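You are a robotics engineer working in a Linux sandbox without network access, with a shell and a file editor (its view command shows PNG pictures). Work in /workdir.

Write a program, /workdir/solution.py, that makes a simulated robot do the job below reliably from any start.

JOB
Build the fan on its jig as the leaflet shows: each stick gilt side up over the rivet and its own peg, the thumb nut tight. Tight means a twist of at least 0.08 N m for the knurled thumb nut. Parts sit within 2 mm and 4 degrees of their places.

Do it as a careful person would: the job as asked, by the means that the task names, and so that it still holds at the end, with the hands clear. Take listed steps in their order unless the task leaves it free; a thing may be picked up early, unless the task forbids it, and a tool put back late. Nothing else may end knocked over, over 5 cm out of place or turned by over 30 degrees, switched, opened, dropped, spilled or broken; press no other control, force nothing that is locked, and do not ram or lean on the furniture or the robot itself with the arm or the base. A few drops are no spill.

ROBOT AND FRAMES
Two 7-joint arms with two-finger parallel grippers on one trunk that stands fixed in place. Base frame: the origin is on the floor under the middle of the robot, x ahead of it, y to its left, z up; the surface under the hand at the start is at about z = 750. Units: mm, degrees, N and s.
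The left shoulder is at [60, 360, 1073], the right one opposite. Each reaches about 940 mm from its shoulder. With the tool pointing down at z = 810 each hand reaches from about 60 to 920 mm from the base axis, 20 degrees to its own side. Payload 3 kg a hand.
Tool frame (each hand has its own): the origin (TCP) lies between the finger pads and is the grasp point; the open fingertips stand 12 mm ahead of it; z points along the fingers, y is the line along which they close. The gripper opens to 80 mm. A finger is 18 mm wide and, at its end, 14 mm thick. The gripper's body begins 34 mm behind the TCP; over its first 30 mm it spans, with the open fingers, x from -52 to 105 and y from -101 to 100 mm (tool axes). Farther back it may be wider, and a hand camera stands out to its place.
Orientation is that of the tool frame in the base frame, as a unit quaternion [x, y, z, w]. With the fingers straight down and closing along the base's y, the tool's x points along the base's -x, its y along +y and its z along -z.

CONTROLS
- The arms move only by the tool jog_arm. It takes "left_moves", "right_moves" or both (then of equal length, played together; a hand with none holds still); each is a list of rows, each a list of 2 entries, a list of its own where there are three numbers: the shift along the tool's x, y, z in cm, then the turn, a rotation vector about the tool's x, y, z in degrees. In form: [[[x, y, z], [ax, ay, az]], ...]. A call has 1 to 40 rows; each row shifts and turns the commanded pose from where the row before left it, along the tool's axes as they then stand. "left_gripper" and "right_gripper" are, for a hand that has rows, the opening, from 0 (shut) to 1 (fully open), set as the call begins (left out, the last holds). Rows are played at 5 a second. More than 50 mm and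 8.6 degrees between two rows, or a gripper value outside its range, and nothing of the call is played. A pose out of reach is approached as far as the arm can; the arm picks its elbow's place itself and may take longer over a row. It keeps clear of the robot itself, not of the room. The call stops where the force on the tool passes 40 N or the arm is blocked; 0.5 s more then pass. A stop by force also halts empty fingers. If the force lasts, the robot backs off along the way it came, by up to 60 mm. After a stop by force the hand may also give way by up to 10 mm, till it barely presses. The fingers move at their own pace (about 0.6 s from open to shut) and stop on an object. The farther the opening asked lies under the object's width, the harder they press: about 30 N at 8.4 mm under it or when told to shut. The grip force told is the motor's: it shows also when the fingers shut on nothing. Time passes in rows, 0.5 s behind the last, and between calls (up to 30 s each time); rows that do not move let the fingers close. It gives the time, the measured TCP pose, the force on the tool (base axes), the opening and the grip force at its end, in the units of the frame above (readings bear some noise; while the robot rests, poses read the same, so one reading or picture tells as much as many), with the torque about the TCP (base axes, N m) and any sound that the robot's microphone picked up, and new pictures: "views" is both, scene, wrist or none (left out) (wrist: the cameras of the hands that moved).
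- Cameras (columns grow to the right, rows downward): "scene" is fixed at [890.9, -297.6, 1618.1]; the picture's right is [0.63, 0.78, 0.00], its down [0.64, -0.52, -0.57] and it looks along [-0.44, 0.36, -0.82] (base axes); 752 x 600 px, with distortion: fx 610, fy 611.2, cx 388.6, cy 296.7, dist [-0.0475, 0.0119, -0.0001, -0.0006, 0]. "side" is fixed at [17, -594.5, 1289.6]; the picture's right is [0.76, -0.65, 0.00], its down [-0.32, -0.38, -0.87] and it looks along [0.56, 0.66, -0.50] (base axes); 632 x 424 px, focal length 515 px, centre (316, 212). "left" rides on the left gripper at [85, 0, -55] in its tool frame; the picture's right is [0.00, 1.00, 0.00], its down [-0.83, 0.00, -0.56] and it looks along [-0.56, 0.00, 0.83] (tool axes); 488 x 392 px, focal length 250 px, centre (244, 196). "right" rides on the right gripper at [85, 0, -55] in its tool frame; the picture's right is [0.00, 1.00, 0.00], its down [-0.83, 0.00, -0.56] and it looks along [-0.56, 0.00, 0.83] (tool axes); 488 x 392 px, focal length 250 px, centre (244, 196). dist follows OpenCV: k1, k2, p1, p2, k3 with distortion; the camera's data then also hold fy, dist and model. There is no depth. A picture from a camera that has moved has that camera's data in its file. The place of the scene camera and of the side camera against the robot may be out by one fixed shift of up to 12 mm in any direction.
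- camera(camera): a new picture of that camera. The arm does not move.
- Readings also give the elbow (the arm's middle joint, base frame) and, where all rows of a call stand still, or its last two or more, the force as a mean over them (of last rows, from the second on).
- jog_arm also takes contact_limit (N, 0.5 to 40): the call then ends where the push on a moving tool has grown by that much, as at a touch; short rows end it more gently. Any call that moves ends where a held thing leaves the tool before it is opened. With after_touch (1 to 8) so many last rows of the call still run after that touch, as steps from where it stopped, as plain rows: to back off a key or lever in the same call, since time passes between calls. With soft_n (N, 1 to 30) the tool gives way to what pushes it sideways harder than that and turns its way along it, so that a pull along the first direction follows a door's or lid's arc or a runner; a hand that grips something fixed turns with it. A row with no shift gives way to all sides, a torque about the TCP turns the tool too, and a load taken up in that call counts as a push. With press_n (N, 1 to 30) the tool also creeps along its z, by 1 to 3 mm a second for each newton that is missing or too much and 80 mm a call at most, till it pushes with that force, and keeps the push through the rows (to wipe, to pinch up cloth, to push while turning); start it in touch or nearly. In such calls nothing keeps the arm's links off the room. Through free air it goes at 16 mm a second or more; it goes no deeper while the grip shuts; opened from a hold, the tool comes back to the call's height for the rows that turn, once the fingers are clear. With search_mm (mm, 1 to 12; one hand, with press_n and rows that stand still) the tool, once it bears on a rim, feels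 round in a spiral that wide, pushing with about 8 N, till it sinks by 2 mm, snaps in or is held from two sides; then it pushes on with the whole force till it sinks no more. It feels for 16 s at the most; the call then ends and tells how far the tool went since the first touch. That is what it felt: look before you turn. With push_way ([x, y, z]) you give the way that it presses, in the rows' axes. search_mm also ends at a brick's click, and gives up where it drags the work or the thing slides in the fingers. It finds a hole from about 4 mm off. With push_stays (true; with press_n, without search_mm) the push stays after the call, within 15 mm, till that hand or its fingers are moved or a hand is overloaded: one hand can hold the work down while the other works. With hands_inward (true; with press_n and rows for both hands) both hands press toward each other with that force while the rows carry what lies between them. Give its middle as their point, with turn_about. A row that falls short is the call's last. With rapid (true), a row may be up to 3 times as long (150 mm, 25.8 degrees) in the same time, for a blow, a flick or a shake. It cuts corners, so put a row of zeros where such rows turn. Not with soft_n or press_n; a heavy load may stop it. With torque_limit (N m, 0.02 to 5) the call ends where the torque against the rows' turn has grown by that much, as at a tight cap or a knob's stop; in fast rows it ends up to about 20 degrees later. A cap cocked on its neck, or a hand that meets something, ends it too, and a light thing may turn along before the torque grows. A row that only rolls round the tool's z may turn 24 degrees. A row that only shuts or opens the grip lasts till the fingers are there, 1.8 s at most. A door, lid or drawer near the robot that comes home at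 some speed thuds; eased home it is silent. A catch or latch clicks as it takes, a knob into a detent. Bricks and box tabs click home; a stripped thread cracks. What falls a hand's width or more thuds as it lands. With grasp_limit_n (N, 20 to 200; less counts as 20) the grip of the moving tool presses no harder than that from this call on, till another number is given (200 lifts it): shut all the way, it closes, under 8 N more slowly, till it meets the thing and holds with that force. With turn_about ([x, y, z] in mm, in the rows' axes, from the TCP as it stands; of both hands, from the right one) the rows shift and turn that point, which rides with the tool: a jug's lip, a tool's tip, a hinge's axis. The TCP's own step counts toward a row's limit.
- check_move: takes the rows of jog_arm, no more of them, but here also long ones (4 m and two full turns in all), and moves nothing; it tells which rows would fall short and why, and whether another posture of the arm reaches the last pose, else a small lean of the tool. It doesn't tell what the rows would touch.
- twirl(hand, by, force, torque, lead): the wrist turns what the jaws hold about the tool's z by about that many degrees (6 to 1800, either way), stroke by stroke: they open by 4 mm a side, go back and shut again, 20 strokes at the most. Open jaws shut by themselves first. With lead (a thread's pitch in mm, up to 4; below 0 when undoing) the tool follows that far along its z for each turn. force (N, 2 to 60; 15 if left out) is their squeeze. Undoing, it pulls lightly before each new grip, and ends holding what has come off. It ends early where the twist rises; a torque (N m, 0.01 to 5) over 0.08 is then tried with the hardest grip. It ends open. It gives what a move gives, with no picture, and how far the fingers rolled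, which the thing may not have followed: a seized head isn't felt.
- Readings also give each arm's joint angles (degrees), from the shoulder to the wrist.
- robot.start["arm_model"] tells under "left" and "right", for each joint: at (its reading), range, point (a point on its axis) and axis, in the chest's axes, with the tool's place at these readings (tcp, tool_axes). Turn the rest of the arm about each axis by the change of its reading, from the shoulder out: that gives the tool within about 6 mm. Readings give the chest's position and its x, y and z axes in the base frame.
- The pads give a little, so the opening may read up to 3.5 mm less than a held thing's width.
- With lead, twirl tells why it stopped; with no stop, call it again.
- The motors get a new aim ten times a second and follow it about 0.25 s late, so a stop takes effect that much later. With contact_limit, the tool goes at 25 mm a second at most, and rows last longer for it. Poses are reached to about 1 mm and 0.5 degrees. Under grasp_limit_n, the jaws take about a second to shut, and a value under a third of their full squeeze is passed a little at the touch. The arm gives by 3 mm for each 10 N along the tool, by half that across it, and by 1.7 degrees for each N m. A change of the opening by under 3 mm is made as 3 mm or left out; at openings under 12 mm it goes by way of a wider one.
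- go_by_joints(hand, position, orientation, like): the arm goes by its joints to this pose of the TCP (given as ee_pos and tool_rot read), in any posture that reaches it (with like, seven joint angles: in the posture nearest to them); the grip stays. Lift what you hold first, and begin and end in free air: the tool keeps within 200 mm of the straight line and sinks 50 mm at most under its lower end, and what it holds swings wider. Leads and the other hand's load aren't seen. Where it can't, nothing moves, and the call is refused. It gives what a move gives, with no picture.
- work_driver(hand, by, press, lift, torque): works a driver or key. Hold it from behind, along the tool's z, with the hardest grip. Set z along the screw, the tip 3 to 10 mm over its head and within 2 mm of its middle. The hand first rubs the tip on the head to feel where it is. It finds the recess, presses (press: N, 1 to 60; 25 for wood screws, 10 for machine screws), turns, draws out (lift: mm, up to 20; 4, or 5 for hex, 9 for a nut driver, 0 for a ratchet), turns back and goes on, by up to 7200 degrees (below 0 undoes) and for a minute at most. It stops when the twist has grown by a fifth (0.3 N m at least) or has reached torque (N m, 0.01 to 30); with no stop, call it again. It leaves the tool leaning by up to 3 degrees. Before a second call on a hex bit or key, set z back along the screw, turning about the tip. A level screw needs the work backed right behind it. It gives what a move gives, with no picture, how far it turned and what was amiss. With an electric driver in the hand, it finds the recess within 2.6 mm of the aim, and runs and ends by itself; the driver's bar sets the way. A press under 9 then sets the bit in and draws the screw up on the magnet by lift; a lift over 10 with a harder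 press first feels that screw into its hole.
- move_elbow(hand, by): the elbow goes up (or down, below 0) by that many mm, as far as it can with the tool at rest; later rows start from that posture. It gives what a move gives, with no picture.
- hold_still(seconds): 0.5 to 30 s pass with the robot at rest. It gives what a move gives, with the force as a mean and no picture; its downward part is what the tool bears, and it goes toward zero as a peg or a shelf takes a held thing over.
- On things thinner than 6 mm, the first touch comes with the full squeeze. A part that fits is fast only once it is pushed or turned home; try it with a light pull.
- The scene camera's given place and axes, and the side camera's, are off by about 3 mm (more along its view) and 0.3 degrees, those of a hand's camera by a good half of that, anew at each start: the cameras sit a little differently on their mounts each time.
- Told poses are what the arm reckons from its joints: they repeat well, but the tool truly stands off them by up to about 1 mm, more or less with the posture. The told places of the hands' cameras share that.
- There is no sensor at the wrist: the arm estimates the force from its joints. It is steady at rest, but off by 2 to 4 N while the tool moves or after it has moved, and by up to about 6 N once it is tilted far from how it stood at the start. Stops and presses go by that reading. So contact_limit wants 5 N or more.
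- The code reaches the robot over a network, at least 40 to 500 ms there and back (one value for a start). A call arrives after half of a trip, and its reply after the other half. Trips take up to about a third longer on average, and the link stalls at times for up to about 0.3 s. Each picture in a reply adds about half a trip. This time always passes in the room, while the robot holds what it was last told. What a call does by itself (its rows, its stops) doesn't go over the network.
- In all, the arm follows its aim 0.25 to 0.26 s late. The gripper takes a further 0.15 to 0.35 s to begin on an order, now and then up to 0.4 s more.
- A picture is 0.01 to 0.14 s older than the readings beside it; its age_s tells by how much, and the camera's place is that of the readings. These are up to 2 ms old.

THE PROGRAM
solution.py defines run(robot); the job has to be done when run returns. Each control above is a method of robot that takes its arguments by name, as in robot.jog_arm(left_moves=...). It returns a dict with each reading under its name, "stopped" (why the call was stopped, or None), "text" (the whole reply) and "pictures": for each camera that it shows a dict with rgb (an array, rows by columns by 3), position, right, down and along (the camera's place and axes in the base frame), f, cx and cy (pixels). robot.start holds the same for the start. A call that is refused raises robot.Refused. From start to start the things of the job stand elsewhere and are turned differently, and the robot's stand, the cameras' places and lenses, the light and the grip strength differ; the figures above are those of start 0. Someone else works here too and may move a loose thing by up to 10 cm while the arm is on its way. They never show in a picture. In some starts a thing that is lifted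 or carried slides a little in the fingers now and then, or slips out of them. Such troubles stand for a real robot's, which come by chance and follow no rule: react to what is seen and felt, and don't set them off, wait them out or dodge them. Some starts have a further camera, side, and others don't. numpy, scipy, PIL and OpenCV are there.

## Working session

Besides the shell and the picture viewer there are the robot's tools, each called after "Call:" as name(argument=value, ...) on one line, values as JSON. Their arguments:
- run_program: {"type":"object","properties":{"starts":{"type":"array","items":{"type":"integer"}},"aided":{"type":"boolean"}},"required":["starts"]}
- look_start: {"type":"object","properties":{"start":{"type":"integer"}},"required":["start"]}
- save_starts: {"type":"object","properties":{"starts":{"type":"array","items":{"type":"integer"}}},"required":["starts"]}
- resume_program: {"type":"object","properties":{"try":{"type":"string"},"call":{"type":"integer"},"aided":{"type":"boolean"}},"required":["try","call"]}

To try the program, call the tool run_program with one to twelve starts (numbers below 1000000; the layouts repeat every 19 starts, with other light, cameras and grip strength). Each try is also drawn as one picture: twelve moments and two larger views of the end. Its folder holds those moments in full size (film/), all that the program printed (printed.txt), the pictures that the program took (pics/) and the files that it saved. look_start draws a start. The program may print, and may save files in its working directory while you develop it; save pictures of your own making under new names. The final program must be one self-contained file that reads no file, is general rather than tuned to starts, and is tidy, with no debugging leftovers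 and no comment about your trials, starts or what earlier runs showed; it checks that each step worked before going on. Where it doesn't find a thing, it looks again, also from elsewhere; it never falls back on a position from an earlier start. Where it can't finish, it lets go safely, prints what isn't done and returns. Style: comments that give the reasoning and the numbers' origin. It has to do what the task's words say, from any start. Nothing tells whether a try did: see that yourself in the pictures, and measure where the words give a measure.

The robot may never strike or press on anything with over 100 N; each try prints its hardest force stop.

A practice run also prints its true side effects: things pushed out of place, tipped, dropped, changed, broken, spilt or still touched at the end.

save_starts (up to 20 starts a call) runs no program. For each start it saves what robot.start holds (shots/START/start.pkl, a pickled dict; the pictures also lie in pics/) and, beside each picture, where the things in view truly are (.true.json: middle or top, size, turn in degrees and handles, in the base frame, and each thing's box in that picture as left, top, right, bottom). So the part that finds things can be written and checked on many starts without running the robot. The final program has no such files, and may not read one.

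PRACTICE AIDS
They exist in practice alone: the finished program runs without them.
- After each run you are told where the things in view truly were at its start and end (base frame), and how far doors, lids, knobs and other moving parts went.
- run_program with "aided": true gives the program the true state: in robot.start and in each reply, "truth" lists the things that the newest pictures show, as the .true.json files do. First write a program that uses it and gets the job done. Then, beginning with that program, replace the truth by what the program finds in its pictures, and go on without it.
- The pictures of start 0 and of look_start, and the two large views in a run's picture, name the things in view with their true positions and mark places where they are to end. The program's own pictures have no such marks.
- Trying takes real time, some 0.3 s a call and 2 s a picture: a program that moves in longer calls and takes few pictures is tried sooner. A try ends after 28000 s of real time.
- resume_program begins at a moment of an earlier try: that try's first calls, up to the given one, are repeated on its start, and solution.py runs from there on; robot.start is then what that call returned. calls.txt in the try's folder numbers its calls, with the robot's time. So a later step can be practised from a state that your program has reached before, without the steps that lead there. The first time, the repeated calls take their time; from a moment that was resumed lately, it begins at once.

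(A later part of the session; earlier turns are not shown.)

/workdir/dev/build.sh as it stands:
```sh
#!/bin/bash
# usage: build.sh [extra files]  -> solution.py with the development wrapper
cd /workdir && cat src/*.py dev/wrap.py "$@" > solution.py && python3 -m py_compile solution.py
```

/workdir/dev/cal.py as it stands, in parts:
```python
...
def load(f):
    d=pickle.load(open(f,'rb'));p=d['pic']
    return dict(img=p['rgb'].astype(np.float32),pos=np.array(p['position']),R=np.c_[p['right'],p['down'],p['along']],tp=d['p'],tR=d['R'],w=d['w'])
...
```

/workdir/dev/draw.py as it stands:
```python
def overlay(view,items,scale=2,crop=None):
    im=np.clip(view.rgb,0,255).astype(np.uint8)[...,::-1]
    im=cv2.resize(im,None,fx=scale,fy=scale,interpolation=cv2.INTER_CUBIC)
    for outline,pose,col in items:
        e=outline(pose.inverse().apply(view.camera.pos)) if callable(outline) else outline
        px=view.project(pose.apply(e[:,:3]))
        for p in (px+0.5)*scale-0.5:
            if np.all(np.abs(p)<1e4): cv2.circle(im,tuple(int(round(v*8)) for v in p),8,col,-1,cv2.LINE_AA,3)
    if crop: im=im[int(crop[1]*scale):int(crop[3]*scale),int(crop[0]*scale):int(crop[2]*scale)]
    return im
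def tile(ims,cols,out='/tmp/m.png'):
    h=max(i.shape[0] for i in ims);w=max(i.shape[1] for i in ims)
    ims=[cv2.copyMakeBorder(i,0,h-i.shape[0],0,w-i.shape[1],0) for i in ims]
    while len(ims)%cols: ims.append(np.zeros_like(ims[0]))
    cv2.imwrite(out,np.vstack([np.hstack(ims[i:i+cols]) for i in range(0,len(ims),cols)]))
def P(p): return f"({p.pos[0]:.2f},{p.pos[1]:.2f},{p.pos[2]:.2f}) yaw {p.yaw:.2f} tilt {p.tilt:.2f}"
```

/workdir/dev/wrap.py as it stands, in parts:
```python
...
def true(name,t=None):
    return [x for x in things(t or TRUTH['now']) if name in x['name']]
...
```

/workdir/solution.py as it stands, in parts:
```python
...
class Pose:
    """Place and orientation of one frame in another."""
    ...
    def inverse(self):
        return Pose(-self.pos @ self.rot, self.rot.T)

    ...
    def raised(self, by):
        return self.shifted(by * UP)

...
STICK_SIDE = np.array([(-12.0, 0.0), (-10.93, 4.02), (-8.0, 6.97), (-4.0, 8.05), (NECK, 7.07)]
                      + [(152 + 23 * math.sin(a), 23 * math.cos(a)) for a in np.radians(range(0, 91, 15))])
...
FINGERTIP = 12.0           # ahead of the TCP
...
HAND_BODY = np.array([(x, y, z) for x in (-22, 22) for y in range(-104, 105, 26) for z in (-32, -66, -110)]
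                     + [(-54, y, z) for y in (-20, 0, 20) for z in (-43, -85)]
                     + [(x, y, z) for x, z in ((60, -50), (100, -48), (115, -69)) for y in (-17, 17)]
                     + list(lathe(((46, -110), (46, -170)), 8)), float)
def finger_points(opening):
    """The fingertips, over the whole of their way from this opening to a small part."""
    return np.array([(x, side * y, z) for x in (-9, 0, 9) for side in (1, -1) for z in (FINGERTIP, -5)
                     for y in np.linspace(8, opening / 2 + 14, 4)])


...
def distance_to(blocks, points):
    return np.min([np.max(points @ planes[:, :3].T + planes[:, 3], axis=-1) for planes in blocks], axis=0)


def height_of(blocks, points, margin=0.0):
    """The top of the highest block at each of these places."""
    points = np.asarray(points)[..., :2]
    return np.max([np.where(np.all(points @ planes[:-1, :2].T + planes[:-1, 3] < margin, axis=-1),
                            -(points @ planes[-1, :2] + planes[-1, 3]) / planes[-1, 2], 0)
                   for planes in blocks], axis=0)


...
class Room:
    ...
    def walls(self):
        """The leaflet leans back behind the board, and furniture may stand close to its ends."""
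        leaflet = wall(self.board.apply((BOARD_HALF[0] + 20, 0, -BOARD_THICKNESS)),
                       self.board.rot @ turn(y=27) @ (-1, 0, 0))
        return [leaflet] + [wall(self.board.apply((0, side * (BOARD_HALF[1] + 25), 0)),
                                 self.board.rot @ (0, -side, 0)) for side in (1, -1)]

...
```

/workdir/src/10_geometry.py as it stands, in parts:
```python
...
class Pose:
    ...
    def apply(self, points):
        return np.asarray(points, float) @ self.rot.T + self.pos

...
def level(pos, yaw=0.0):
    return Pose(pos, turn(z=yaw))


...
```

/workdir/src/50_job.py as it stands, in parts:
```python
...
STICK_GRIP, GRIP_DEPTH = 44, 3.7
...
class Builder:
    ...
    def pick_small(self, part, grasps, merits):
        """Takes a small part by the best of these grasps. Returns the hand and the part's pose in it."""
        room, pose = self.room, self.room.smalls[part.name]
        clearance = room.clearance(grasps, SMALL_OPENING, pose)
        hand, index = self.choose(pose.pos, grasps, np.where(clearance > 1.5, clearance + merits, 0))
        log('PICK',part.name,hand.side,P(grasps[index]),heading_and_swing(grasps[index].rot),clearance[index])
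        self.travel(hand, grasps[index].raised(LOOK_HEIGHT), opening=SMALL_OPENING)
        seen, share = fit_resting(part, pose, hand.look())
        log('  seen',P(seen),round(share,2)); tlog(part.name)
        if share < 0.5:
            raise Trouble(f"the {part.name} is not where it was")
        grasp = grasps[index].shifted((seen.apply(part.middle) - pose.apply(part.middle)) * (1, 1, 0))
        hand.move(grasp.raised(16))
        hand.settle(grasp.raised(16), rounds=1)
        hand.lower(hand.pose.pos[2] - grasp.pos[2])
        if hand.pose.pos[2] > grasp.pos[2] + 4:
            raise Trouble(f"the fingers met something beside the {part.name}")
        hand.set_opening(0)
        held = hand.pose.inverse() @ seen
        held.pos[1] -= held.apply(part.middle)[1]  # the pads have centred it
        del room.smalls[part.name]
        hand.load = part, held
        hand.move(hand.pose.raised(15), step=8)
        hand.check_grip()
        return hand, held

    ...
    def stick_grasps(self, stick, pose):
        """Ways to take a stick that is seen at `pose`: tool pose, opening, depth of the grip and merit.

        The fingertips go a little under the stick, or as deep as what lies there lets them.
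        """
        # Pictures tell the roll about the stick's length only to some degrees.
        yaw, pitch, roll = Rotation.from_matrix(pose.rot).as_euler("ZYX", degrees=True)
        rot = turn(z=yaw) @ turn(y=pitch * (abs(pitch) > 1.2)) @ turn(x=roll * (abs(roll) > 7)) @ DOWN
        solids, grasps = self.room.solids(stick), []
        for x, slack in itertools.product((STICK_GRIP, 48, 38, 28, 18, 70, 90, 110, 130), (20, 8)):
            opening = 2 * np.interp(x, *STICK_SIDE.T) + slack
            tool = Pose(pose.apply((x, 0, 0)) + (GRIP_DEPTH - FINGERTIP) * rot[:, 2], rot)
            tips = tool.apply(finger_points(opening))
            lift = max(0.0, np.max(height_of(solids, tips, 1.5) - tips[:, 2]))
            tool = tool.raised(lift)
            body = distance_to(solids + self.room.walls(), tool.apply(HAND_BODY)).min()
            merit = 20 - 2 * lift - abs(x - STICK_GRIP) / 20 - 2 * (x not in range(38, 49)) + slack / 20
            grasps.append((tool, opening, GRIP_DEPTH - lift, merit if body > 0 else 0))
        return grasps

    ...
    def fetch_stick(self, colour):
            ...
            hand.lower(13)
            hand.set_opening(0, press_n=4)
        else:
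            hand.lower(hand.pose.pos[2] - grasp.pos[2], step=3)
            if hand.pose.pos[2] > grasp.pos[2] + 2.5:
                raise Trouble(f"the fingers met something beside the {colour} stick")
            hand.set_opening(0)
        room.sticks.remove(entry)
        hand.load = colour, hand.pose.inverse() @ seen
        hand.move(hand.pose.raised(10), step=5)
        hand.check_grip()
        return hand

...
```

```bash
cd /workdir; cat src/30_parts.py src/35_search.py src/40_hand.py dev/wrap.py
```

```text
# ----------------------------------------------------------------------------------------------
# The kit. Sizes are in mm and were measured in close views of the hand cameras.
# ----------------------------------------------------------------------------------------------

# The leaflet's order, from the lowest peg to the highest.
ORDER = ("guard", "red", "orange", "yellow", "green", "teal", "blue", "purple", "guard")

# Tint of each blade (see View.tint).
TINTS = {"guard": (0.19, -0.11), "red": (0.91, 0.01), "orange": (0.49, -0.41), "yellow": (0.11, -1.03),
         "green": (-0.64, -0.57), "teal": (-0.84, 0.12), "blue": (-0.34, 0.68), "purple": (0.2, 0.65)}

# Board: origin in the middle of the felt, x away from the robot. Two pairs of rails bear the sticks.
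TABLE_Z, BOARD_THICKNESS = 750.5, 9.0
BOARD_HALF, FRAME_WIDTH, RAIL_TOP = np.array([180.0, 410.0]), 8.0, 10.0
RAILS = [np.array([(-150, y - 5), (160, y - 5), (160, y + 5), (-150, y + 5)], float)
         for y in (-360, -235, 235, 360)]

# Stick: origin in the pivot hole on the upper face, x towards the blade.
STICK_THICKNESS = 2.0
HOLE_RADIUS, NECK = 2.95, 55.0  # the blade begins at the neck
STICK_SIDE = np.array([(-12.0, 0.0), (-10.93, 4.02), (-8.0, 6.97), (-4.0, 8.05), (NECK, 7.07)]
                      + [(152 + 23 * math.sin(a), 23 * math.cos(a)) for a in np.radians(range(0, 91, 15))])
SLOT = np.array([(131.2, -2.45), (131.2, 2.45), (138.5, 2.45), (138.5, -2.45)])
DIAMONDS = ((70.45, 3.4, 2.75), (81.7, 4.65, 3.95), (95.0, 6.35, 5.35), (111.2, 8.25, 6.85))  # x, half sizes

# Jig: origin on the felt under the middle of the seat, x along the middle stick.
PLATE = np.array([(-25, -35), (75, -165), (140, -150), (185, -70),
                  (185, 70), (140, 150), (75, 165), (-25, 35)], float)
PLATE_TOP, SEAT_FLOOR, SEAT_TOP = 12.0, 14.0, 17.0
SEAT_INNER, SEAT_OUTER = 7.5, 11.5  # half sides
PEG_CIRCLE, PEG_RADIUS, PIN_HEIGHT = 135.0, 6.0, 7.0

# Rivet: origin under its head, z along the shank. Nut: origin under its collar, z towards the dome.
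HEAD_HALF, HEAD_HEIGHT, SHANK_RADIUS, RIVET_LENGTH = 7.0, 4.0, 2.45, 32.0
NUT_RADIUS, NUT_HEIGHT = 10.5, 14.0


def stick_place(index):
    """Where a stick belongs on the jig: the pegs are 14 degrees apart and rise by 2.1 mm each."""
    return level((0, 0, 18.0 + 2.1 * index + STICK_THICKNESS), (4 - index) * 14.0)


def peg_shoulder(index):
    return stick_place(index).apply((PEG_CIRCLE, 0, -STICK_THICKNESS))


def within_stick(points, margin=0.0):
    """Which points, given in a stick's frame, lie over or under it."""
    x = points[..., 0]
    return ((np.abs(points[..., 1]) < np.interp(x, *STICK_SIDE.T) + margin)
            & (x > STICK_SIDE[0, 0] - margin) & (x < STICK_SIDE[-1, 0] + margin))


def uncovered(edges, eye, sticks, margin=1.0):
    """The edge points that none of these sticks hides from the eye."""
    for stick in sticks:
        points, origin = stick.inverse().apply(edges[:, :3]), stick.inverse().apply(eye)
        cut = points + (origin - points) * (points[:, 2:] / (points[:, 2:] - origin[2]))
        edges = edges[(points[:, 2] > -0.5) | ~within_stick(cut, margin)]
    return edges


STICK_CORNERS = np.vstack([STICK_SIDE * [1, -1], STICK_SIDE[-2:0:-1]])
STICK_RIMS = np.vstack([polygon_edge(STICK_CORNERS, 0, 2.5, trim=0.0), polygon_edge(SLOT, 0, 2.0),
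                        arc_edge((0, 0, 0), -HOLE_RADIUS, 16)])
STICK_GILT = np.vstack([polygon_edge([(x - a, 0), (x, -b), (x + a, 0), (x, b)], 0, 1.5)
                        for x, a, b in DIAMONDS])


def stick_outline(eye):
    return np.vstack([slab_silhouette(STICK_RIMS, eye, STICK_THICKNESS), STICK_GILT])


def board_outline(eye):
    frame = polygon_edge(square(1.0)[::-1] * (BOARD_HALF - FRAME_WIDTH), 0, 20, trim=10)
    rim = polygon_edge(square(1.0) * BOARD_HALF, 0, 20, trim=10)
    rails = np.vstack([polygon_edge(rail, RAIL_TOP, 30) for rail in RAILS])
    return np.vstack([frame, slab_silhouette(rim, eye, BOARD_THICKNESS), rails])


JIG_TOPS = np.vstack([polygon_edge(square(SEAT_OUTER), SEAT_TOP, 1.5, -1),
                      polygon_edge(square(SEAT_INNER)[::-1], SEAT_TOP, 1.5, -1)]
                     + [arc_edge(peg_shoulder(index), PEG_RADIUS, 14, -1) for index in range(len(ORDER))])
PLATE_RIM = polygon_edge(PLATE, PLATE_TOP, 6, 1, 3)


def jig_outline(eye, laid=(), held=()):
    """Seat, pegs, plate and the sticks laid on them, as far as other sticks leave them open to view.

    The sticks are given as poses in the jig's frame.
    """
    parts = [JIG_TOPS, slab_silhouette(PLATE_RIM, eye, PLATE_TOP)]
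    parts += [placed(stick_outline(stick.inverse().apply(eye))[::2], stick) for stick in laid]
    return np.vstack([uncovered(edges, eye, [*laid[max(index - 1, 0):], *held])
                      for index, edges in enumerate(parts)])


RIVET_BODIES = (np.array([(x, y, z) for x, y in square(HEAD_HALF) for z in (0.0, HEAD_HEIGHT)]),
                lathe(((SHANK_RADIUS, HEAD_HEIGHT), (SHANK_RADIUS, 30.0), (1.6, RIVET_LENGTH))))
NUT_BODIES = (lathe(((7.0, 3.3), (10.7, 4.3), (10.7, 11.8), (9.6, 12.9), (5.0, NUT_HEIGHT))),
              lathe(((7.0, 0.0), (7.0, 3.3))))


def rivet_outline(eye):
    top = polygon_edge(square(HEAD_HALF - 0.1), HEAD_HEIGHT, 1.0)
    return silhouette(RIVET_BODIES, eye, creases=[top[faces_eye(top, eye) & (eye[2] > HEAD_HEIGHT)]])


def nut_outline(eye):
    edges = silhouette(NUT_BODIES, eye)
    if eye[2] > -0.3 * np.linalg.norm(eye):
        return edges
    return np.vstack([edges, arc_edge((0, 0, 0), -2.5, 12), arc_edge((0, 0, 0), 7.0, 24)])


def shank_outline(eye, foot):
    """The part of the rivet's shank that stands above the height `foot`."""
    body = lathe(((SHANK_RADIUS, foot), (SHANK_RADIUS, 30.0), (1.5, RIVET_LENGTH)))
    edges = silhouette([body], eye, 0.5)
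    return edges[edges[:, 2] > foot + 0.5]


# A small part: its convex bodies and outline, the point to hold it by when it isn't upright, the
# height of the TCP over its foot when it is, and the orientations that it can rest in.
Part = collections.namedtuple("Part", "name bodies outline middle grip_height rests")
RIVET = Part("rivet", RIVET_BODIES, rivet_outline, np.array([0, 0, 2.0]), 28.0,
             [turn(z=yaw) for yaw in range(0, 90, 15)]
             + [turn(z=yaw) @ turn(y=99) for yaw in range(0, 360, 10)])
NUT = Part("nut", NUT_BODIES, nut_outline, np.array([0, 0, 8.0]), 14.0,
           [np.eye(3), turn(y=180)] + [turn(z=yaw) @ turn(y=90) for yaw in range(0, 360, 15)])


# ----------------------------------------------------------------------------------------------
# Finding things whose place is not known
# ----------------------------------------------------------------------------------------------

def edge_field(views, z, cell):
    """A map of the edges at height z, each cell from the view that is most nearly above it.

    A cell holds a complex number: its size says how clear the edge is (0 to 1), and its angle is
    twice the edge's, so that it doesn't matter which side is the brighter. Also gives the map's corner.
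    """
    places = np.array([view.camera.pos for view in views])
    reach = 1.1 * (places[:, 2:] - z)
    low, high = (places[:, :2] - reach).min(axis=0), (places[:, :2] + reach).max(axis=0)
    x, y = np.meshgrid(np.arange(low[0], high[0], cell), np.arange(low[1], high[1], cell), indexing="ij")
    points = np.dstack([x, y, np.full_like(x, z)])
    field, nearest = np.zeros(x.shape, np.complex64), np.full(x.shape, np.inf)
    for view in views:
        pixels = view.project(points)
        blur = 0.5 * cell * view.focal / (view.camera.pos[2] - z)
        light = np.log(sample(cv2.GaussianBlur(view.rgb, (0, 0), blur), pixels) + 15)
        slope = cv2.Sobel(light, -1, 0, 1) / 8 + 1j * cv2.Sobel(light, -1, 1, 0) / 8
        edge = np.sum(slope ** 2, axis=2)
        shown = cv2.erode(view.shows(pixels).astype(np.uint8), np.ones((5, 5))) > 0
        distance = np.where(shown, np.hypot(x - view.camera.pos[0], y - view.camera.pos[1]), np.inf)
        better = distance < nearest
        # Grain and the wood's figure change the light by under 4 % a cell.
        field[better] = (edge / (np.abs(edge) + 0.06 ** 2))[better]
        nearest[better] = distance[better]
    return field, low


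def find_flat(views, edges, z, cell, count, yaws=(-180.0, 180.0)):
    """The level poses at which a flat shape best matches the edges at height z, best first."""
    field, corner = edge_field(views, z, cell)
    middle = edges[:, :2].mean(axis=0)
    points, directions = edges[:, :2] - middle, np.arctan2(edges[:, 7], edges[:, 6])
    radius = np.linalg.norm(points, axis=1).max()
    pad, (rows, columns), bins = math.ceil(radius / cell), field.shape, 16
    padded = np.pad(field, pad)
    agreement = [(padded * np.exp(-2j * math.pi * k / bins)).real.astype(np.float32) for k in range(bins)]
    best, best_yaw = np.zeros(field.shape, np.float32), np.zeros(field.shape, np.float32)
    for yaw in np.arange(*yaws, math.degrees(2 * cell / radius)):
        steps = pad + np.rint(points @ turn(z=yaw)[:2, :2].T / cell).astype(int)
        kinds = np.rint((directions + math.radians(yaw)) * bins / math.pi).astype(int) % bins
        score = np.zeros_like(best)
        for (i, j), kind in zip(steps, kinds):
            score += agreement[kind][i:i + rows, j:j + columns]
        best_yaw[score > best] = yaw
        np.maximum(best, score, out=best)
    poses = []
    for _ in range(count):
        i, j = np.unravel_index(np.argmax(best), best.shape)
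        place = (*(corner + cell * np.array([i, j])), z - np.median(edges[:, 2]))
        poses.append(level(place, best_yaw[i, j]) @ Pose((*-middle, 0)))
        cv2.circle(best, (int(j), int(i)), round(14 / cell), 0, -1)
    return poses


def showing(views, pose, outline, share=0.5):
    """The views that have at least this share of a thing's outline in them."""
    points = pose.apply(outline(1000 * UP)[:, :3])
    return [view for view in views if view.shows(view.project(points)).mean() >= share]


def find_board(views):
    """The board's long side faces the robot, give or take."""
    guess = find_flat(views, board_outline(1e5 * UP), TABLE_Z + BOARD_THICKNESS, 4.0, 1, (-30, 30))[0]
    board, share = fit_outline(board_outline, guess, views, (6, 6, 0.2, 0.02, 0.02, 2), (8, 5, 3, 2))
    return board if share > 0.45 else None


def find_jig(views, board, sticks=()):
    """The jig on the board, with these sticks (poses in its frame) on it."""
    def outline(eye):
        return jig_outline(eye, sticks)

    plate = uncovered(np.vstack([polygon_edge(PLATE, PLATE_TOP, 12),
                                 polygon_edge(square(SEAT_OUTER - 1), PLATE_TOP, 7)]), 1e5 * UP, sticks)
    fits = [fit_outline(outline, guess, showing(views, guess, outline, 0.3), (4, 4, 1, 0.05, 0.05, 2))
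            for guess in find_flat(views, plate, board.pos[2] + PLATE_TOP, 3.0, 3)]
    jig, share = max(fits, key=lambda fit: fit[1])
    return jig if share > 0.55 else None


BLADE_POINTS = np.array([(x, side * (np.interp(x, *STICK_SIDE.T) - 3.5), 0)
                         for x in range(90, 171, 8) for side in (1, -1)])


def stick_colour(stick, views):
    """The blade's colour, and the share of its rim that has that colour."""
    pixels = [view.project(stick.apply(BLADE_POINTS)) for view in views]
    tints = np.vstack([np.empty((0, 2))] + [sample(view.tint, at)[view.shows(at)]
                                            for view, at in zip(views, pixels)])
    shares = {colour: np.sum(np.linalg.norm(tints - tint, axis=1) < 0.04 + 0.3 * np.hypot(*tint))
              / max(len(tints), 1) for colour, tint in TINTS.items()}
    return max(shares.items(), key=lambda item: item[1])


def find_sticks(views, board, laid):
    """Colour and pose of each loose stick that lies open to view; `laid` are those on the jig.

    They are sought on the rails first. One that is missing there may have fallen and lie at any height
    and aslant; then only its blade is sought, which keeps its shape in the picture better.
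    """
    whole = np.vstack([polygon_edge(STICK_CORNERS, 0, 6, trim=0.0), STICK_GILT[::4]])
    searches = [(whole, RAIL_TOP + STICK_THICKNESS, 2)]
    searches += [(whole[whole[:, 0] > NECK], height, 8) for height in (3, 13, 23, 33, 43)]
    sticks = list(zip(ORDER, laid))

    def missing(colour, stick):
        same = [other for name, other in sticks if name == colour]
        return len(same) < ORDER.count(colour) and not any(
            within_stick(other.inverse().apply(stick.apply((140, 0, 0)))) for other in same)

    found = []
    for edges, height, slant in searches:
        for guess in find_flat(views, edges, board.pos[2] + height, 2.0, 24):
            seen = showing(views, guess, stick_outline, 0.6)
            if slant == 2 or missing(stick_colour(guess, seen)[0], guess):
                stick, share = fit_outline(stick_outline, guess, seen, (4, 4, 3 * slant, 2 + slant / 2, slant, 2))
                colour, filled = stick_colour(stick, seen)
                if share > 0.55 and filled > 0.6:
                    found.append((share + filled, colour, stick))
        if height in (searches[0][1], searches[-1][1]):
            for _, colour, stick in sorted(found, key=lambda item: -item[0]):
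                if missing(colour, stick):
                    sticks.append((colour, stick))
            if len(sticks) == len(ORDER):
                break
    return sticks[len(laid):]


def covered(view, bodies):
    """Mask of what these convex bodies (arrays of corners) cover in a picture."""
    mask = np.zeros_like(view.free)
    for body in bodies:
        pixels = np.rint(8 * np.clip(view.project(body), -1e4, 1e4)).astype(np.int32)
        cv2.fillPoly(mask, [cv2.convexHull(pixels)], 1, shift=3)
    return mask


def centroid(mask):
    moments = cv2.moments(mask)
    return np.array([moments["m10"], moments["m01"]]) / max(moments["m00"], 1)


def brass_patches(view, known):
    """Place and mask of each patch in a picture that has the colour of brass and a small part's size.

    `known` are bodies that are yellow too, and are left out.
    """
    red, blue = view.tint[..., 0], view.tint[..., 1]
    # Brass gives about 0.4 here, the kit's wood 0.1 at most.
    mask = (-blue - red > 0.2) & (red > -0.1) & (view.free > 0)
    mask &= cv2.dilate(covered(view, known), np.ones((3, 3))) == 0
    mask = cv2.morphologyEx(mask.astype(np.uint8), cv2.MORPH_CLOSE, np.ones((3, 3)))
    patches = []
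    for contour in cv2.findContours(mask, cv2.RETR_EXTERNAL, cv2.CHAIN_APPROX_NONE)[0]:
        patch = cv2.drawContours(np.zeros_like(mask), [contour], -1, 1, -1)
        place = view.on_plane(centroid(patch), TABLE_Z + 15)
        depth = (place - view.camera.pos) @ view.camera.rot[:, 2]
        if depth > 0 and 80 < patch.sum() * (depth / view.focal) ** 2 < 900:
            patches.append((place, patch))
    return patches


def recognise(view, patch, ground):
    """Which small part a brass patch shows and how it lies: (part, pose), or None.

    `ground(point)` is the height of what a thing lies on there.
    """
    pixel = centroid(patch)
    floors = {round(ground(view.on_plane(pixel, TABLE_Z + height))) for height in (7, 16, 28)}
    guesses = []
    for part, floor in itertools.product((RIVET, NUT), floors):
        for rot in part.rests:
            corners = np.vstack(part.bodies) @ rot.T
            middle = (corners.min(axis=0) + corners.max(axis=0)) / 2
            z = floor + middle[2] - corners[:, 2].min()
            pose = Pose(view.on_plane(pixel, z) - middle, rot)
            shape = covered(view, [pose.apply(body) for body in part.bodies])
            pose = pose.shifted(view.on_plane(pixel, z) - view.on_plane(centroid(shape), z))
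            shape = covered(view, [pose.apply(body) for body in part.bodies]) & view.free
            guesses.append((np.sum(shape & patch) / np.sum(shape | patch), part, pose))
    fits = []
    for overlap, part, guess in sorted(guesses, key=lambda item: -item[0])[:10]:
        pose, share = fit_resting(part, guess, view)
        fits.append((share + overlap, part, pose))
    score, part, pose = max(fits, key=lambda item: item[0])
    log('  recognise',[(round(s,2),p.name,round(q.tilt)) for s,p,q in sorted(fits,key=lambda i:-i[0])[:5]])
    return (part, pose) if score > 1.25 else None


def fit_resting(part, guess, view):
    """Fits a small part that lies on something: it is free to slide and turn, but hardly to tip."""
    upright = Pose(guess.apply(part.middle))
    inner = upright.inverse() @ guess
    pose, share = fit_outline(lambda eye: placed(part.outline(inner.inverse().apply(eye)), inner),
                              upright, [view], (3, 3, 0.4, 1, 1, 8), (5, 3, 2, 1.5))
    return pose @ inner, share


# ----------------------------------------------------------------------------------------------
# Moving a hand
# ----------------------------------------------------------------------------------------------

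FULL_OPENING = 80.0
FINGERTIP = 12.0           # ahead of the TCP
WRIST_MIDDLE = -45.0       # of the last joint's range, -209 to 119 degrees
ROW_MM, ROW_DEGREES = 45.0, 8.0  # just inside what a row may take


def row(shift=(0, 0, 0), spin=(0, 0, 0)):
    return [[float(mm) / 10 for mm in shift], [float(degrees) for degrees in spin]]


STILL = row()


class Trouble(Exception):
    """A step went wrong in a way that a fresh look and another go may mend."""


class Hand:
    def __init__(self, robot, side):
        self.robot, self.side = robot, side
        self.sign = 1 if side == "left" else -1
        self.shoulder = np.array([60.0, 360.0 * self.sign, 1073.0])
        self.mount = CAMERA_PLACE
        self.load = None  # what the hand holds, and its pose in the tool frame
        self.note(robot.start)

    def note(self, reply):
        self.reply = reply
        self.pose = Pose(reply[f"{self.side}_ee_pos"],
                         Rotation.from_quat(reply[f"{self.side}_tool_rot"]).as_matrix())
        self.opening = reply[f"{self.side}_width"]
        self.force = np.array(reply[f"{self.side}_force"])
        self.joints = reply[f"{self.side}_joint angles"]
        self.stopped = reply.get("stopped")

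    def jog(self, rows, opening=None, **options):
        if opening is not None:
            options[f"{self.side}_gripper"] = float(np.clip(opening / FULL_OPENING, 0, 1))
        for first in range(0, len(rows), 40):
            self.note(self.robot.jog_arm(**{f"{self.side}_moves": rows[first:first + 40],
                                            "views": "none", **options}))
            if self.stopped:
                break

    def strain(self, pose):
        """How far (degrees) the last joint would stand from the middle of its range at a pose."""
        return abs(self.sign * (self.wound(pose) - bearing(pose.pos - self.shoulder)) - WRIST_MIDDLE)

    def look(self):
        """A picture taken at rest."""
        self.jog([STILL] * 2, views="wrist")
        return View(self.reply["pictures"][self.side], self.pose.pos, self.mount, self.opening)

    def set_opening(self, opening, **options):
        self.jog([STILL] * 6, opening, **options)

    def check_grip(self):
        if self.opening < 2.0:
            self.load = None
            raise Trouble(f"the {self.side} hand has lost what it held")

    def release(self, opening):
        self.set_opening(opening)
        self.load = None
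        self.move(self.pose.raised(40), step=15)

    def wound(self, pose, wrist=WRIST_MIDDLE):
        """The pose's heading, with whole turns added so that the last joint comes nearest `wrist`.

        That joint reads the heading against the arm's own bearing.
        """
        middle = bearing(pose.pos - self.shoulder) + self.sign * wrist
        return middle + wrap(heading_and_swing(pose.rot)[0] - middle)

    def rows(self, goals, step=ROW_MM, unwind=None):
        """Rows along straight legs through the goals.

        The hand turns the shorter way. Only on the leg numbered `unwind` does it go the way round
        that leaves the last joint the most room at the last goal.
        """
        rows, here = [], self.pose
        heading = self.wound(here, self.joints[6])
        for leg, goal in enumerate(goals):
            start, swing = here, heading_and_swing(here.rot)[1]
            to_heading, to_swing = heading_and_swing(goal.rot)
            near = self.wound(goals[-1]) if leg == unwind else heading
            to_heading = near + wrap(to_heading - near)
            angle = abs(to_heading - heading) + np.linalg.norm(to_swing - swing)
            count = max(1, math.ceil(max(start.gap(goal)[0] / step,
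                                         angle / ROW_DEGREES / max(step / ROW_MM, 1))))
            for share in np.arange(1, count + 1) / count:
                there = Pose(start.pos + share * (goal.pos - start.pos),
                             turn(z=heading + share * (to_heading - heading))
                             @ turn(*(swing + share * (to_swing - swing))) @ DOWN)
                change, here = here.inverse() @ there, there
                rows.append(row(change.pos, rotation_vector(change.rot)))
            heading = to_heading
        return rows

    def reaches(self, goals, unwind=None):
        reply = self.robot.check_move(**{f"{self.side}_moves": self.rows(goals, 4 * ROW_MM, unwind)})
        if 'short' in reply['text']: log('    check',reply['text'][:300])
        return f"{self.side} hand would fall short" not in reply

    def move(self, *goals, step=ROW_MM, unwind=None, **options):
        self.jog(self.rows(goals, step, unwind) + [STILL] * 2, **options)

    def settle(self, goal, point=(0, 0, 0), rounds=5):
        """Takes out what is left to a goal near by, for a point that is given in the tool frame.

        The arm moves in steps of 1 mm and 0.5 degrees, but has half a millimetre of slack. So a step
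        too far and one back end half-way between, and the readings tell when the point is there.
        """
        for count in range(rounds):
            change = self.pose.inverse() @ goal
            spin = rotation_vector(change.rot)
            spin = np.where(np.abs(spin) > 0.35, np.round(2 * spin) / 2, 0)
            miss = change.apply(point) - turn(*spin) @ point
            near = np.abs(miss) < np.array([0.22, 0.22, 0.55]) + 0.04 * count
            if near.all() and not spin.any():
                break
            steps = np.where(near, 0, np.sign(miss) * np.maximum(np.round(np.abs(miss)), 1))
            self.jog([row(steps, spin)] + [STILL] * 2)

    def advance(self, depth, limit=7.0, **options):
        """Goes along the fingers, slowly, and stops at a touch. Tells whether there was one."""
        depth = round(depth)
        self.jog([row((0, 0, 2))] * (depth // 2) + [row((0, 0, depth % 2)), STILL], contact_limit=limit,
                 **options)
        return self.stopped is not None

    def lower(self, depth, limit=7.0, step=2.0, **options):
        """Goes straight down, slowly, and stops at a touch. Tells whether there was one."""
        self.jog(self.rows([self.pose.raised(-depth)], step) + [STILL], contact_limit=limit, **options)
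        return self.stopped is not None


# ---- development wrapper ----
import pickle as _pickle
np.set_printoptions(suppress=True,linewidth=200,precision=2)
def log(*a):
    with open('log.txt','a') as f: print(*a,file=f)
def P(p): return "None" if p is None else f"({p.pos[0]:.2f},{p.pos[1]:.2f},{p.pos[2]:.2f}) yaw {p.yaw:.2f} tilt {p.tilt:.2f}"
_n=[0]; TRUTH={}
_note=Hand.note
def _note2(self,reply):
    _note(self,reply)
    h,s=heading_and_swing(self.pose.rot)
    log(f"    {self.side[0]} t={reply.get('time_s')} {self.pose.pos} h {h:.1f} sw {s[:2]} w {self.opening} gf {reply.get(self.side+'_gripper_force')} f {self.force} q7 {self.joints[6]}", self.stopped or '', *[l for l in reply.get('text','').split('\n') if 'sound' in l.lower() or 'heard' in l.lower()])
    if reply.get('truth'): TRUTH['now']=reply['truth']
Hand.note=_note2
_look=Hand.look
def _look2(self,*a,**k):
    v=_look(self,*a,**k); _n[0]+=1; v.n=_n[0]
    pic=dict(self.reply['pictures'][self.side]); rgb=pic.pop('rgb')
    cv2.imwrite(f'v{_n[0]:03d}.png',np.asarray(rgb)[...,::-1])
    _pickle.dump(dict(pic=pic,p=self.pose.pos,m=self.mount,w=self.opening,side=self.side,truth=self.reply.get('truth')),open(f'v{_n[0]:03d}.pkl','wb'))
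    log(f'  look v{_n[0]:03d}')
    return v
Hand.look=_look2
def things(t):
    if isinstance(t,dict):
        if 'things' in t: return t['things']
        return [x for v in t.values() for x in things(v)]
    return t
def true(name,t=None):
    return [x for x in things(t or TRUTH['now']) if name in x['name']]
def tlog(*names):
    for n in names:
        for x in true(n): log('  TRUE',x['name'],x['centre'],x['yaw'],x['tilt'],x['foot_top_z'])
```

```bash
cd /workdir; cat dev/util.py; ls runs | tail -30; ls shots | head -30; python - <<'E'
import json,glob
for s in range(19):
    fs=glob.glob(f'shots/{s}/pics/*scene.true.json')
    if not fs: continue
    t=json.load(open(fs[0]))
    th=t['things'] if isinstance(t,dict) else t
    if s==0: print([x['name'] for x in th]); print([x for x in th if 'leaf' in x['name']])
    b=[x for x in th if 'board' in x['name'] or 'felt' in x['name'] or 'mat' in x['name']]
    l=[x for x in th if 'leaf' in x['name']]
    print(s,[(x['name'],x['centre'],x['size'],x['yaw'],x.get('tilt'),x.get('foot_top_z')) for x in b+l])
E
```

```text
import pickle,glob,sys,os
import numpy as np
np.set_printoptions(suppress=True,linewidth=170,precision=2)
src=''.join(open(f).read() for f in sorted(glob.glob('/workdir/src/*.py')))
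exec(compile(src,'src','exec'),globals())
def old(f,mount=CAMERA_PLACE):
    d=pickle.load(open(f,'rb'));return View(d['pic'],d['p'],mount,d['w'])
exec(open('/workdir/dev/draw.py').read(),globals())
def V(d,n,mount=None):
    f=f'{d}/v{n:03d}'; x=pickle.load(open(f+'.pkl','rb')); pic=dict(x['pic']); pic['rgb']=cv2.imread(f+'.png')[...,::-1]
    v=View(pic,x['p'],x['m'] if mount is None else mount,x['w']); v.truth=x['truth']; v.side=x['side']; v.n=n; return v
def R(n): return sorted(glob.glob(f'/workdir/runs/{n:03d}_*'))
def survey(d,ns=(('r',(1,2)),('l',(3,4,5,6)))):
    out=[]
    for side,k in ns:
        m=camera_mount([V(d,n) for n in k])
        out+=[V(d,n,m if m is not None else CAMERA_PLACE) for n in k]
    return out
def truths(vs,name):
    o={}
    for v in vs:
        for t in v.truth or []:
            if name in t['name']: o[(t['name'],tuple(t['centre']))]=t
    return list(o.values())
018_start25
018_start26
018_start27
018_start28
019_start29
019_start30
019_start31
019_start32
019_start33
019_start34
019_start35
019_start36
019_start37
020_start39
020_start46
020_start50
020_start55
021_start41
022_start41
022_start42
023_start41
024_start41
025_start41
026_start3
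026_start41
027_start3
028_start3
029_start3
030_start41
030_start42
0
1
10
11
12
13
14
15
16
17
18
2
3
4
5
6
7
8
9
['fan jig', 'fan rivet', 'fan guard stick', 'red fan stick', 'orange fan stick', 'yellow fan stick', 'green fan stick', 'teal fan stick', 'blue fan stick', 'purple fan stick', 'fan guard stick', 'knurled thumb nut', 'fan leaflet', 'fan kit board']
[{'name': 'fan leaflet', 'centre': [766.0, 92.0, 883.0], 'size': [420.0, 193.0, 265.0], 'yaw': -89.0, 'tilt': 0, 'foot_top_z': [750.0, 1015.0], 'box': [393, 282, 733, 595]}]
0 [('fan kit board', [468.0, 100.0, 759.0], [820.0, 360.0, 19.0], -90.0, 0, [750.0, 769.0]), ('fan leaflet', [766.0, 92.0, 883.0], [420.0, 193.0, 265.0], -89.0, 0, [750.0, 1015.0])]
1 [('fan kit board', [468.0, 50.0, 759.0], [820.0, 360.0, 19.0], -90.0, 0, [750.0, 769.0]), ('fan leaflet', [789.0, -4.0, 883.0], [420.0, 193.0, 265.0], -96.0, 0, [750.0, 1015.0])]
2 [('fan kit board', [468.0, 50.0, 759.0], [820.0, 360.0, 19.0], -90.0, 0, [750.0, 769.0]), ('fan leaflet', [779.0, 34.0, 883.0], [420.0, 193.0, 265.0], -86.0, 0, [750.0, 1015.0])]
3 [('fan kit board', [468.0, 50.0, 759.0], [820.0, 360.0, 19.0], -90.0, 0, [750.0, 769.0]), ('fan leaflet', [782.0, 14.0, 883.0], [420.0, 193.0, 265.0], -93.0, 0, [750.0, 1015.0])]
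4 [('fan kit board', [468.0, 100.0, 759.0], [820.0, 360.0, 19.0], -90.0, 0, [750.0, 769.0]), ('fan leaflet', [792.0, 51.0, 883.0], [420.0, 193.0, 265.0], -94.0, 0, [750.0, 1015.0])]
5 [('fan kit board', [468.0, 50.0, 759.0], [820.0, 360.0, 19.0], -90.0, 0, [750.0, 769.0]), ('fan leaflet', [768.0, 5.0, 883.0], [420.0, 193.0, 265.0], -88.0, 0, [750.0, 1015.0])]
6 [('fan kit board', [568.0, 50.0, 759.0], [820.0, 360.0, 19.0], -90.0, 0, [750.0, 769.0]), ('fan leaflet', [874.0, 104.0, 883.0], [420.0, 193.0, 265.0], -90.0, 0, [750.0, 1015.0])]
7 [('fan kit board', [468.0, 50.0, 759.0], [820.0, 360.0, 19.0], -90.0, 0, [750.0, 769.0]), ('fan leaflet', [788.0, 52.0, 883.0], [420.0, 193.0, 265.0], -89.0, 0, [750.0, 1015.0])]
8 [('fan kit board', [518.0, 100.0, 759.0], [820.0, 360.0, 19.0], -90.0, 0, [750.0, 769.0]), ('fan leaflet', [824.0, 89.0, 883.0], [420.0, 193.0, 265.0], -93.0, 0, [750.0, 1015.0])]
9 [('fan kit board', [468.0, 50.0, 759.0], [820.0, 360.0, 19.0], -90.0, 0, [750.0, 769.0]), ('fan leaflet', [766.0, 86.0, 883.0], [420.0, 193.0, 265.0], -90.0, 0, [750.0, 1015.0])]
10 [('fan kit board', [468.0, 50.0, 759.0], [820.0, 360.0, 19.0], -90.0, 0, [750.0, 769.0]), ('fan leaflet', [780.0, 45.0, 883.0], [420.0, 193.0, 265.0], -93.0, 0, [750.0, 1015.0])]
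11 [('fan kit board', [518.0, 100.0, 759.0], [820.0, 360.0, 19.0], -90.0, 0, [750.0, 769.0]), ('fan leaflet', [819.0, 84.0, 883.0], [420.0, 193.0, 265.0], -92.0, 0, [750.0, 1015.0])]
12 [('fan kit board', [468.0, 50.0, 759.0], [820.0, 360.0, 19.0], -90.0, 0, [750.0, 769.0]), ('fan leaflet', [781.0, -20.0, 883.0], [420.0, 193.0, 265.0], -91.0, 0, [750.0, 1015.0])]
13 [('fan kit board', [468.0, 50.0, 759.0], [820.0, 360.0, 19.0], -90.0, 0, [750.0, 769.0]), ('fan leaflet', [784.0, -10.0, 883.0], [420.0, 193.0, 265.0], -84.0, 0, [750.0, 1015.0])]
14 [('fan kit board', [468.0, 100.0, 759.0], [820.0, 360.0, 19.0], -90.0, 0, [750.0, 769.0]), ('fan leaflet', [777.0, 158.0, 883.0], [420.0, 193.0, 265.0], -93.0, 0, [750.0, 1015.0])]
15 [('fan kit board', [468.0, 50.0, 759.0], [820.0, 360.0, 19.0], -90.0, 0, [750.0, 769.0]), ('fan leaflet', [767.0, 71.0, 883.0], [420.0, 193.0, 265.0], -90.0, 0, [750.0, 1015.0])]
16 [('fan kit board', [468.0, 50.0, 759.0], [820.0, 360.0, 19.0], -90.0, 0, [750.0, 769.0]), ('fan leaflet', [783.0, 91.0, 883.0], [420.0, 193.0, 265.0], -85.0, 0, [750.0, 1015.0])]
17 [('fan kit board', [468.0, 50.0, 759.0], [820.0, 360.0, 19.0], -90.0, 0, [750.0, 769.0]), ('fan leaflet', [786.0, 104.0, 883.0], [420.0, 193.0, 265.0], -90.0, 0, [750.0, 1015.0])]
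18 [('fan kit board', [468.0, 150.0, 759.0], [820.0, 360.0, 19.0], -90.0, 0, [750.0, 769.0]), ('fan leaflet', [785.0, 191.0, 883.0], [420.0, 193.0, 265.0], -94.0, 0, [750.0, 1015.0])]
```

```bash
cd /workdir; cat dev/draw.py; cat > /tmp/a.py <<'E'
exec(open('dev/util.py').read())
log=print
import json
out=[]
for s in (1,12):
  for cam in ('scene','side'):
    f=f'shots/{s}/pics/000_{cam}'
    if not os.path.exists(f+'.png'): continue
    im=cv2.imread(f+'.png'); c=json.load(open(f+'.json')); t=json.load(open(f'shots/{s}/pics/000_scene.true.json'))
    th=t['things'] if isinstance(t,dict) else t
    l=[x for x in th if 'leaf' in x['name']][0]
    p=level(l['centre'],l['yaw']); sz=np.array(l['size'])/2
    A=np.column_stack([c['right'],c['down'],c['along']])
    def pr(P):
        q=(P-np.array(c['position']))@A; u=q[:,:2]/q[:,2:]
        if 'dist' in c:
            r=(u**2).sum(1,keepdims=True); u=u*(1+c['dist'][0]*r+c['dist'][1]*r*r)
        return u*c['f']+[c['cx'],c['cy']]
    C=np.array(list(itertools.product((-1,1),repeat=3)))*sz
    U=pr(p.apply(C))
    for i,j in itertools.combinations(range(8),2):
        if np.sum(C[i]!=C[j])==1: cv2.line(im,tuple(map(int,U[i])),tuple(map(int,U[j])),(0,0,255),1)
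    out.append(cv2.resize(im,(752,600)))
cv2.imwrite('/tmp/m.png',np.hstack(out[:2]))
print(len(out))
E
python /tmp/a.py
```

```text
def overlay(view,items,scale=2,crop=None):
    im=np.clip(view.rgb,0,255).astype(np.uint8)[...,::-1]
    im=cv2.resize(im,None,fx=scale,fy=scale,interpolation=cv2.INTER_CUBIC)
    for outline,pose,col in items:
        e=outline(pose.inverse().apply(view.camera.pos)) if callable(outline) else outline
        px=view.project(pose.apply(e[:,:3]))
        for p in (px+0.5)*scale-0.5:
            if np.all(np.abs(p)<1e4): cv2.circle(im,tuple(int(round(v*8)) for v in p),8,col,-1,cv2.LINE_AA,3)
    if crop: im=im[int(crop[1]*scale):int(crop[3]*scale),int(crop[0]*scale):int(crop[2]*scale)]
    return im
def tile(ims,cols,out='/tmp/m.png'):
    h=max(i.shape[0] for i in ims);w=max(i.shape[1] for i in ims)
    ims=[cv2.copyMakeBorder(i,0,h-i.shape[0],0,w-i.shape[1],0) for i in ims]
    while len(ims)%cols: ims.append(np.zeros_like(ims[0]))
    cv2.imwrite(out,np.vstack([np.hstack(ims[i:i+cols]) for i in range(0,len(ims),cols)]))
def P(p): return f"({p.pos[0]:.2f},{p.pos[1]:.2f},{p.pos[2]:.2f}) yaw {p.yaw:.2f} tilt {p.tilt:.2f}"
4
```

View /tmp/m.png

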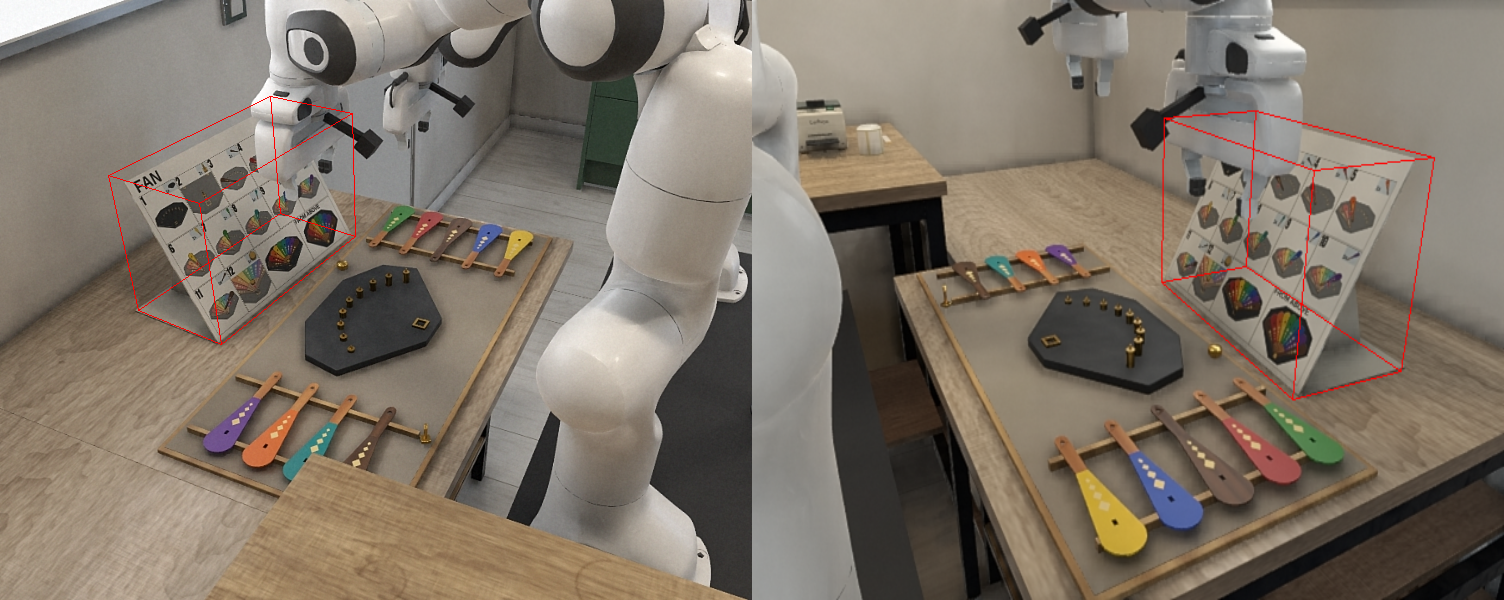

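```bash
cd /workdir; python - <<'E'
s=open('src/50_job.py').read()
a=s.index("        for x, slack in itertools.product((STICK_GRIP")
b=s.index("        return grasps")
s=s[:a]+'''        for x, slack, aside in itertools.product((STICK_GRIP, 48, 38, 28, 18, 70, 90, 110, 130), (20, 8),
                                                 (0, 10, -10, 20, -20)):
            opening = 2 * np.interp(x, *STICK_SIDE.T) + max(slack, 2 * abs(aside) + slack / 2)
            tool = Pose(pose.apply((x, 0, 0)) + rot @ (0, aside, GRIP_DEPTH - FINGERTIP), rot)
            tips = tool.apply(finger_points(opening))
            lift = max(0.0, np.max(height_of(solids, tips, 1.5) - tips[:, 2]))
            tool = tool.raised(lift)
            body = distance_to(solids + self.room.walls(), tool.apply(HAND_BODY)).min()
            merit = (20 - 2 * lift - abs(x - STICK_GRIP) / 20 - 2 * (x not in range(38, 49)) + slack / 20
                     - abs(aside) / 5)
            grasps.append((tool, opening, GRIP_DEPTH - lift, merit if body > 0 and opening < 78 else 0))
'''+s[b:]
s=s.replace('''        hand.load = colour, hand.pose.inverse() @ seen
''','''        held = hand.pose.inverse() @ seen
        held.pos[1] -= held.apply((held.pos[0], 0, 0))[1]  # the pads have centred it
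        hand.load = colour, held
''')
open('src/50_job.py','w').write(s)
E
dev/build.sh; python -c "import ast;ast.parse(open('/workdir/solution.py').read())"
```

```text
(no output)
```

Call:
run_program(starts=[41,39], aided=true)

```text
start 41: the program ran to its end; ended at 824 s after 340 calls; force stops 0; side effects: none; picture: runs/031_start41/film.png
truly, at the start (base frame, mm): fan jig middle [493.0, 50.0, 780.0], turned -90.0 degrees; fan rivet middle [350.0, 96.0, 775.0], turned -46.0 degrees; fan guard stick middle [373.0, 347.0, 770.0], turned 90.0 degrees; red fan stick middle [538.0, -246.0, 770.0], turned -90.0 degrees; orange fan stick middle [503.0, 347.0, 770.0], turned 90.0 degrees; yellow fan stick middle [343.0, -246.0, 770.0], turned -90.0 degrees; green fan stick middle [603.0, -246.0, 770.0], turned -90.0 degrees; teal fan stick middle [438.0, 347.0, 770.0], turned 90.0 degrees; blue fan stick middle [408.0, -246.0, 770.0], turned -90.0 degrees; purple fan stick middle [568.0, 347.0, 770.0], turned 90.0 degrees; fan guard stick middle [473.0, -246.0, 770.0], turned -90.0 degrees; knurled thumb nut middle [321.0, 207.0, 766.0], turned 154.0 degrees; fan leaflet middle [782.0, 14.0, 883.0], turned -93.0 degrees; fan kit board middle [468.0, 50.0, 759.0], turned -90.0 degrees
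truly, at the end (base frame, mm): fan jig middle [493.0, 50.0, 780.0], turned -90.0 degrees; fan rivet middle [413.0, 50.0, 789.0], turned -4.0 degrees; fan guard stick middle [458.0, 118.0, 779.0], turned 56.0 degrees; red fan stick middle [474.0, 105.0, 781.0], turned 42.0 degrees; orange fan stick middle [485.0, 89.0, 783.0], turned 28.0 degrees; yellow fan stick middle [492.0, 70.0, 785.0], turned 14.0 degrees; green fan stick middle [494.0, 50.0, 787.0], turned 0.0 degrees; teal fan stick middle [492.0, 30.0, 789.0], turned -14.0 degrees; blue fan stick middle [485.0, 12.0, 791.0], turned -28.0 degrees; purple fan stick middle [473.0, -4.0, 793.0], turned -42.0 degrees; fan guard stick middle [459.0, -17.0, 795.0], turned -56.0 degrees; knurled thumb nut middle [413.0, 50.0, 805.0], turned 140.0 degrees
Looking again: the stick sits badly in the fingers
Looking again: the left hand did not get there: stopped in row 5 (left hand): the held thing left the tool; the commanded pose is now the measured one

start 39: the program ran to its end; ended at 788 s after 302 calls; force stops 0; side effects: none; picture: runs/031_start39/film.png
truly, at the start (base frame, mm): fan jig middle [493.0, 50.0, 780.0], turned -90.0 degrees; fan rivet middle [308.0, 286.0, 775.0], turned -58.0 degrees; fan guard stick middle [373.0, 347.0, 770.0], turned 90.0 degrees; red fan stick middle [538.0, -246.0, 770.0], turned -90.0 degrees; orange fan stick middle [503.0, 347.0, 770.0], turned 90.0 degrees; yellow fan stick middle [343.0, -246.0, 770.0], turned -90.0 degrees; green fan stick middle [603.0, -246.0, 770.0], turned -90.0 degrees; teal fan stick middle [438.0, 347.0, 770.0], turned 90.0 degrees; blue fan stick middle [408.0, -246.0, 770.0], turned -90.0 degrees; purple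 fan stick middle [568.0, 347.0, 770.0], turned 90.0 degrees; fan guard stick middle [473.0, -246.0, 770.0], turned -90.0 degrees; knurled thumb nut middle [626.0, -74.0, 766.0], turned 148.0 degrees; fan leaflet middle [789.0, -4.0, 883.0], turned -96.0 degrees; fan kit board middle [468.0, 50.0, 759.0], turned -90.0 degrees
truly, at the end (base frame, mm): fan jig middle [493.0, 50.0, 780.0], turned -90.0 degrees; fan rivet middle [413.0, 50.0, 789.0], turned -94.0 degrees; fan guard stick middle [458.0, 118.0, 779.0], turned 56.0 degrees; red fan stick middle [473.0, 105.0, 781.0], turned 42.0 degrees; orange fan stick middle [485.0, 88.0, 783.0], turned 28.0 degrees; yellow fan stick middle [492.0, 70.0, 785.0], turned 14.0 degrees; green fan stick middle [495.0, 50.0, 787.0], turned 0.0 degrees; teal fan stick middle [492.0, 30.0, 789.0], turned -14.0 degrees; blue fan stick middle [485.0, 12.0, 791.0], turned -28.0 degrees; purple fan stick middle [474.0, -4.0, 793.0], turned -42.0 degrees; fan guard stick middle [458.0, -18.0, 795.0], turned -56.0 degrees; knurled thumb nut middle [413.0, 50.0, 805.0], turned -127.0 degrees; label roll middle [270.0, 820.0, 925.0], turned 90.0 degrees
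Looking again: the right hand did not get there: stopped in row 8 (right hand): the held thing left the tool; the commanded pose is now the measured one
```

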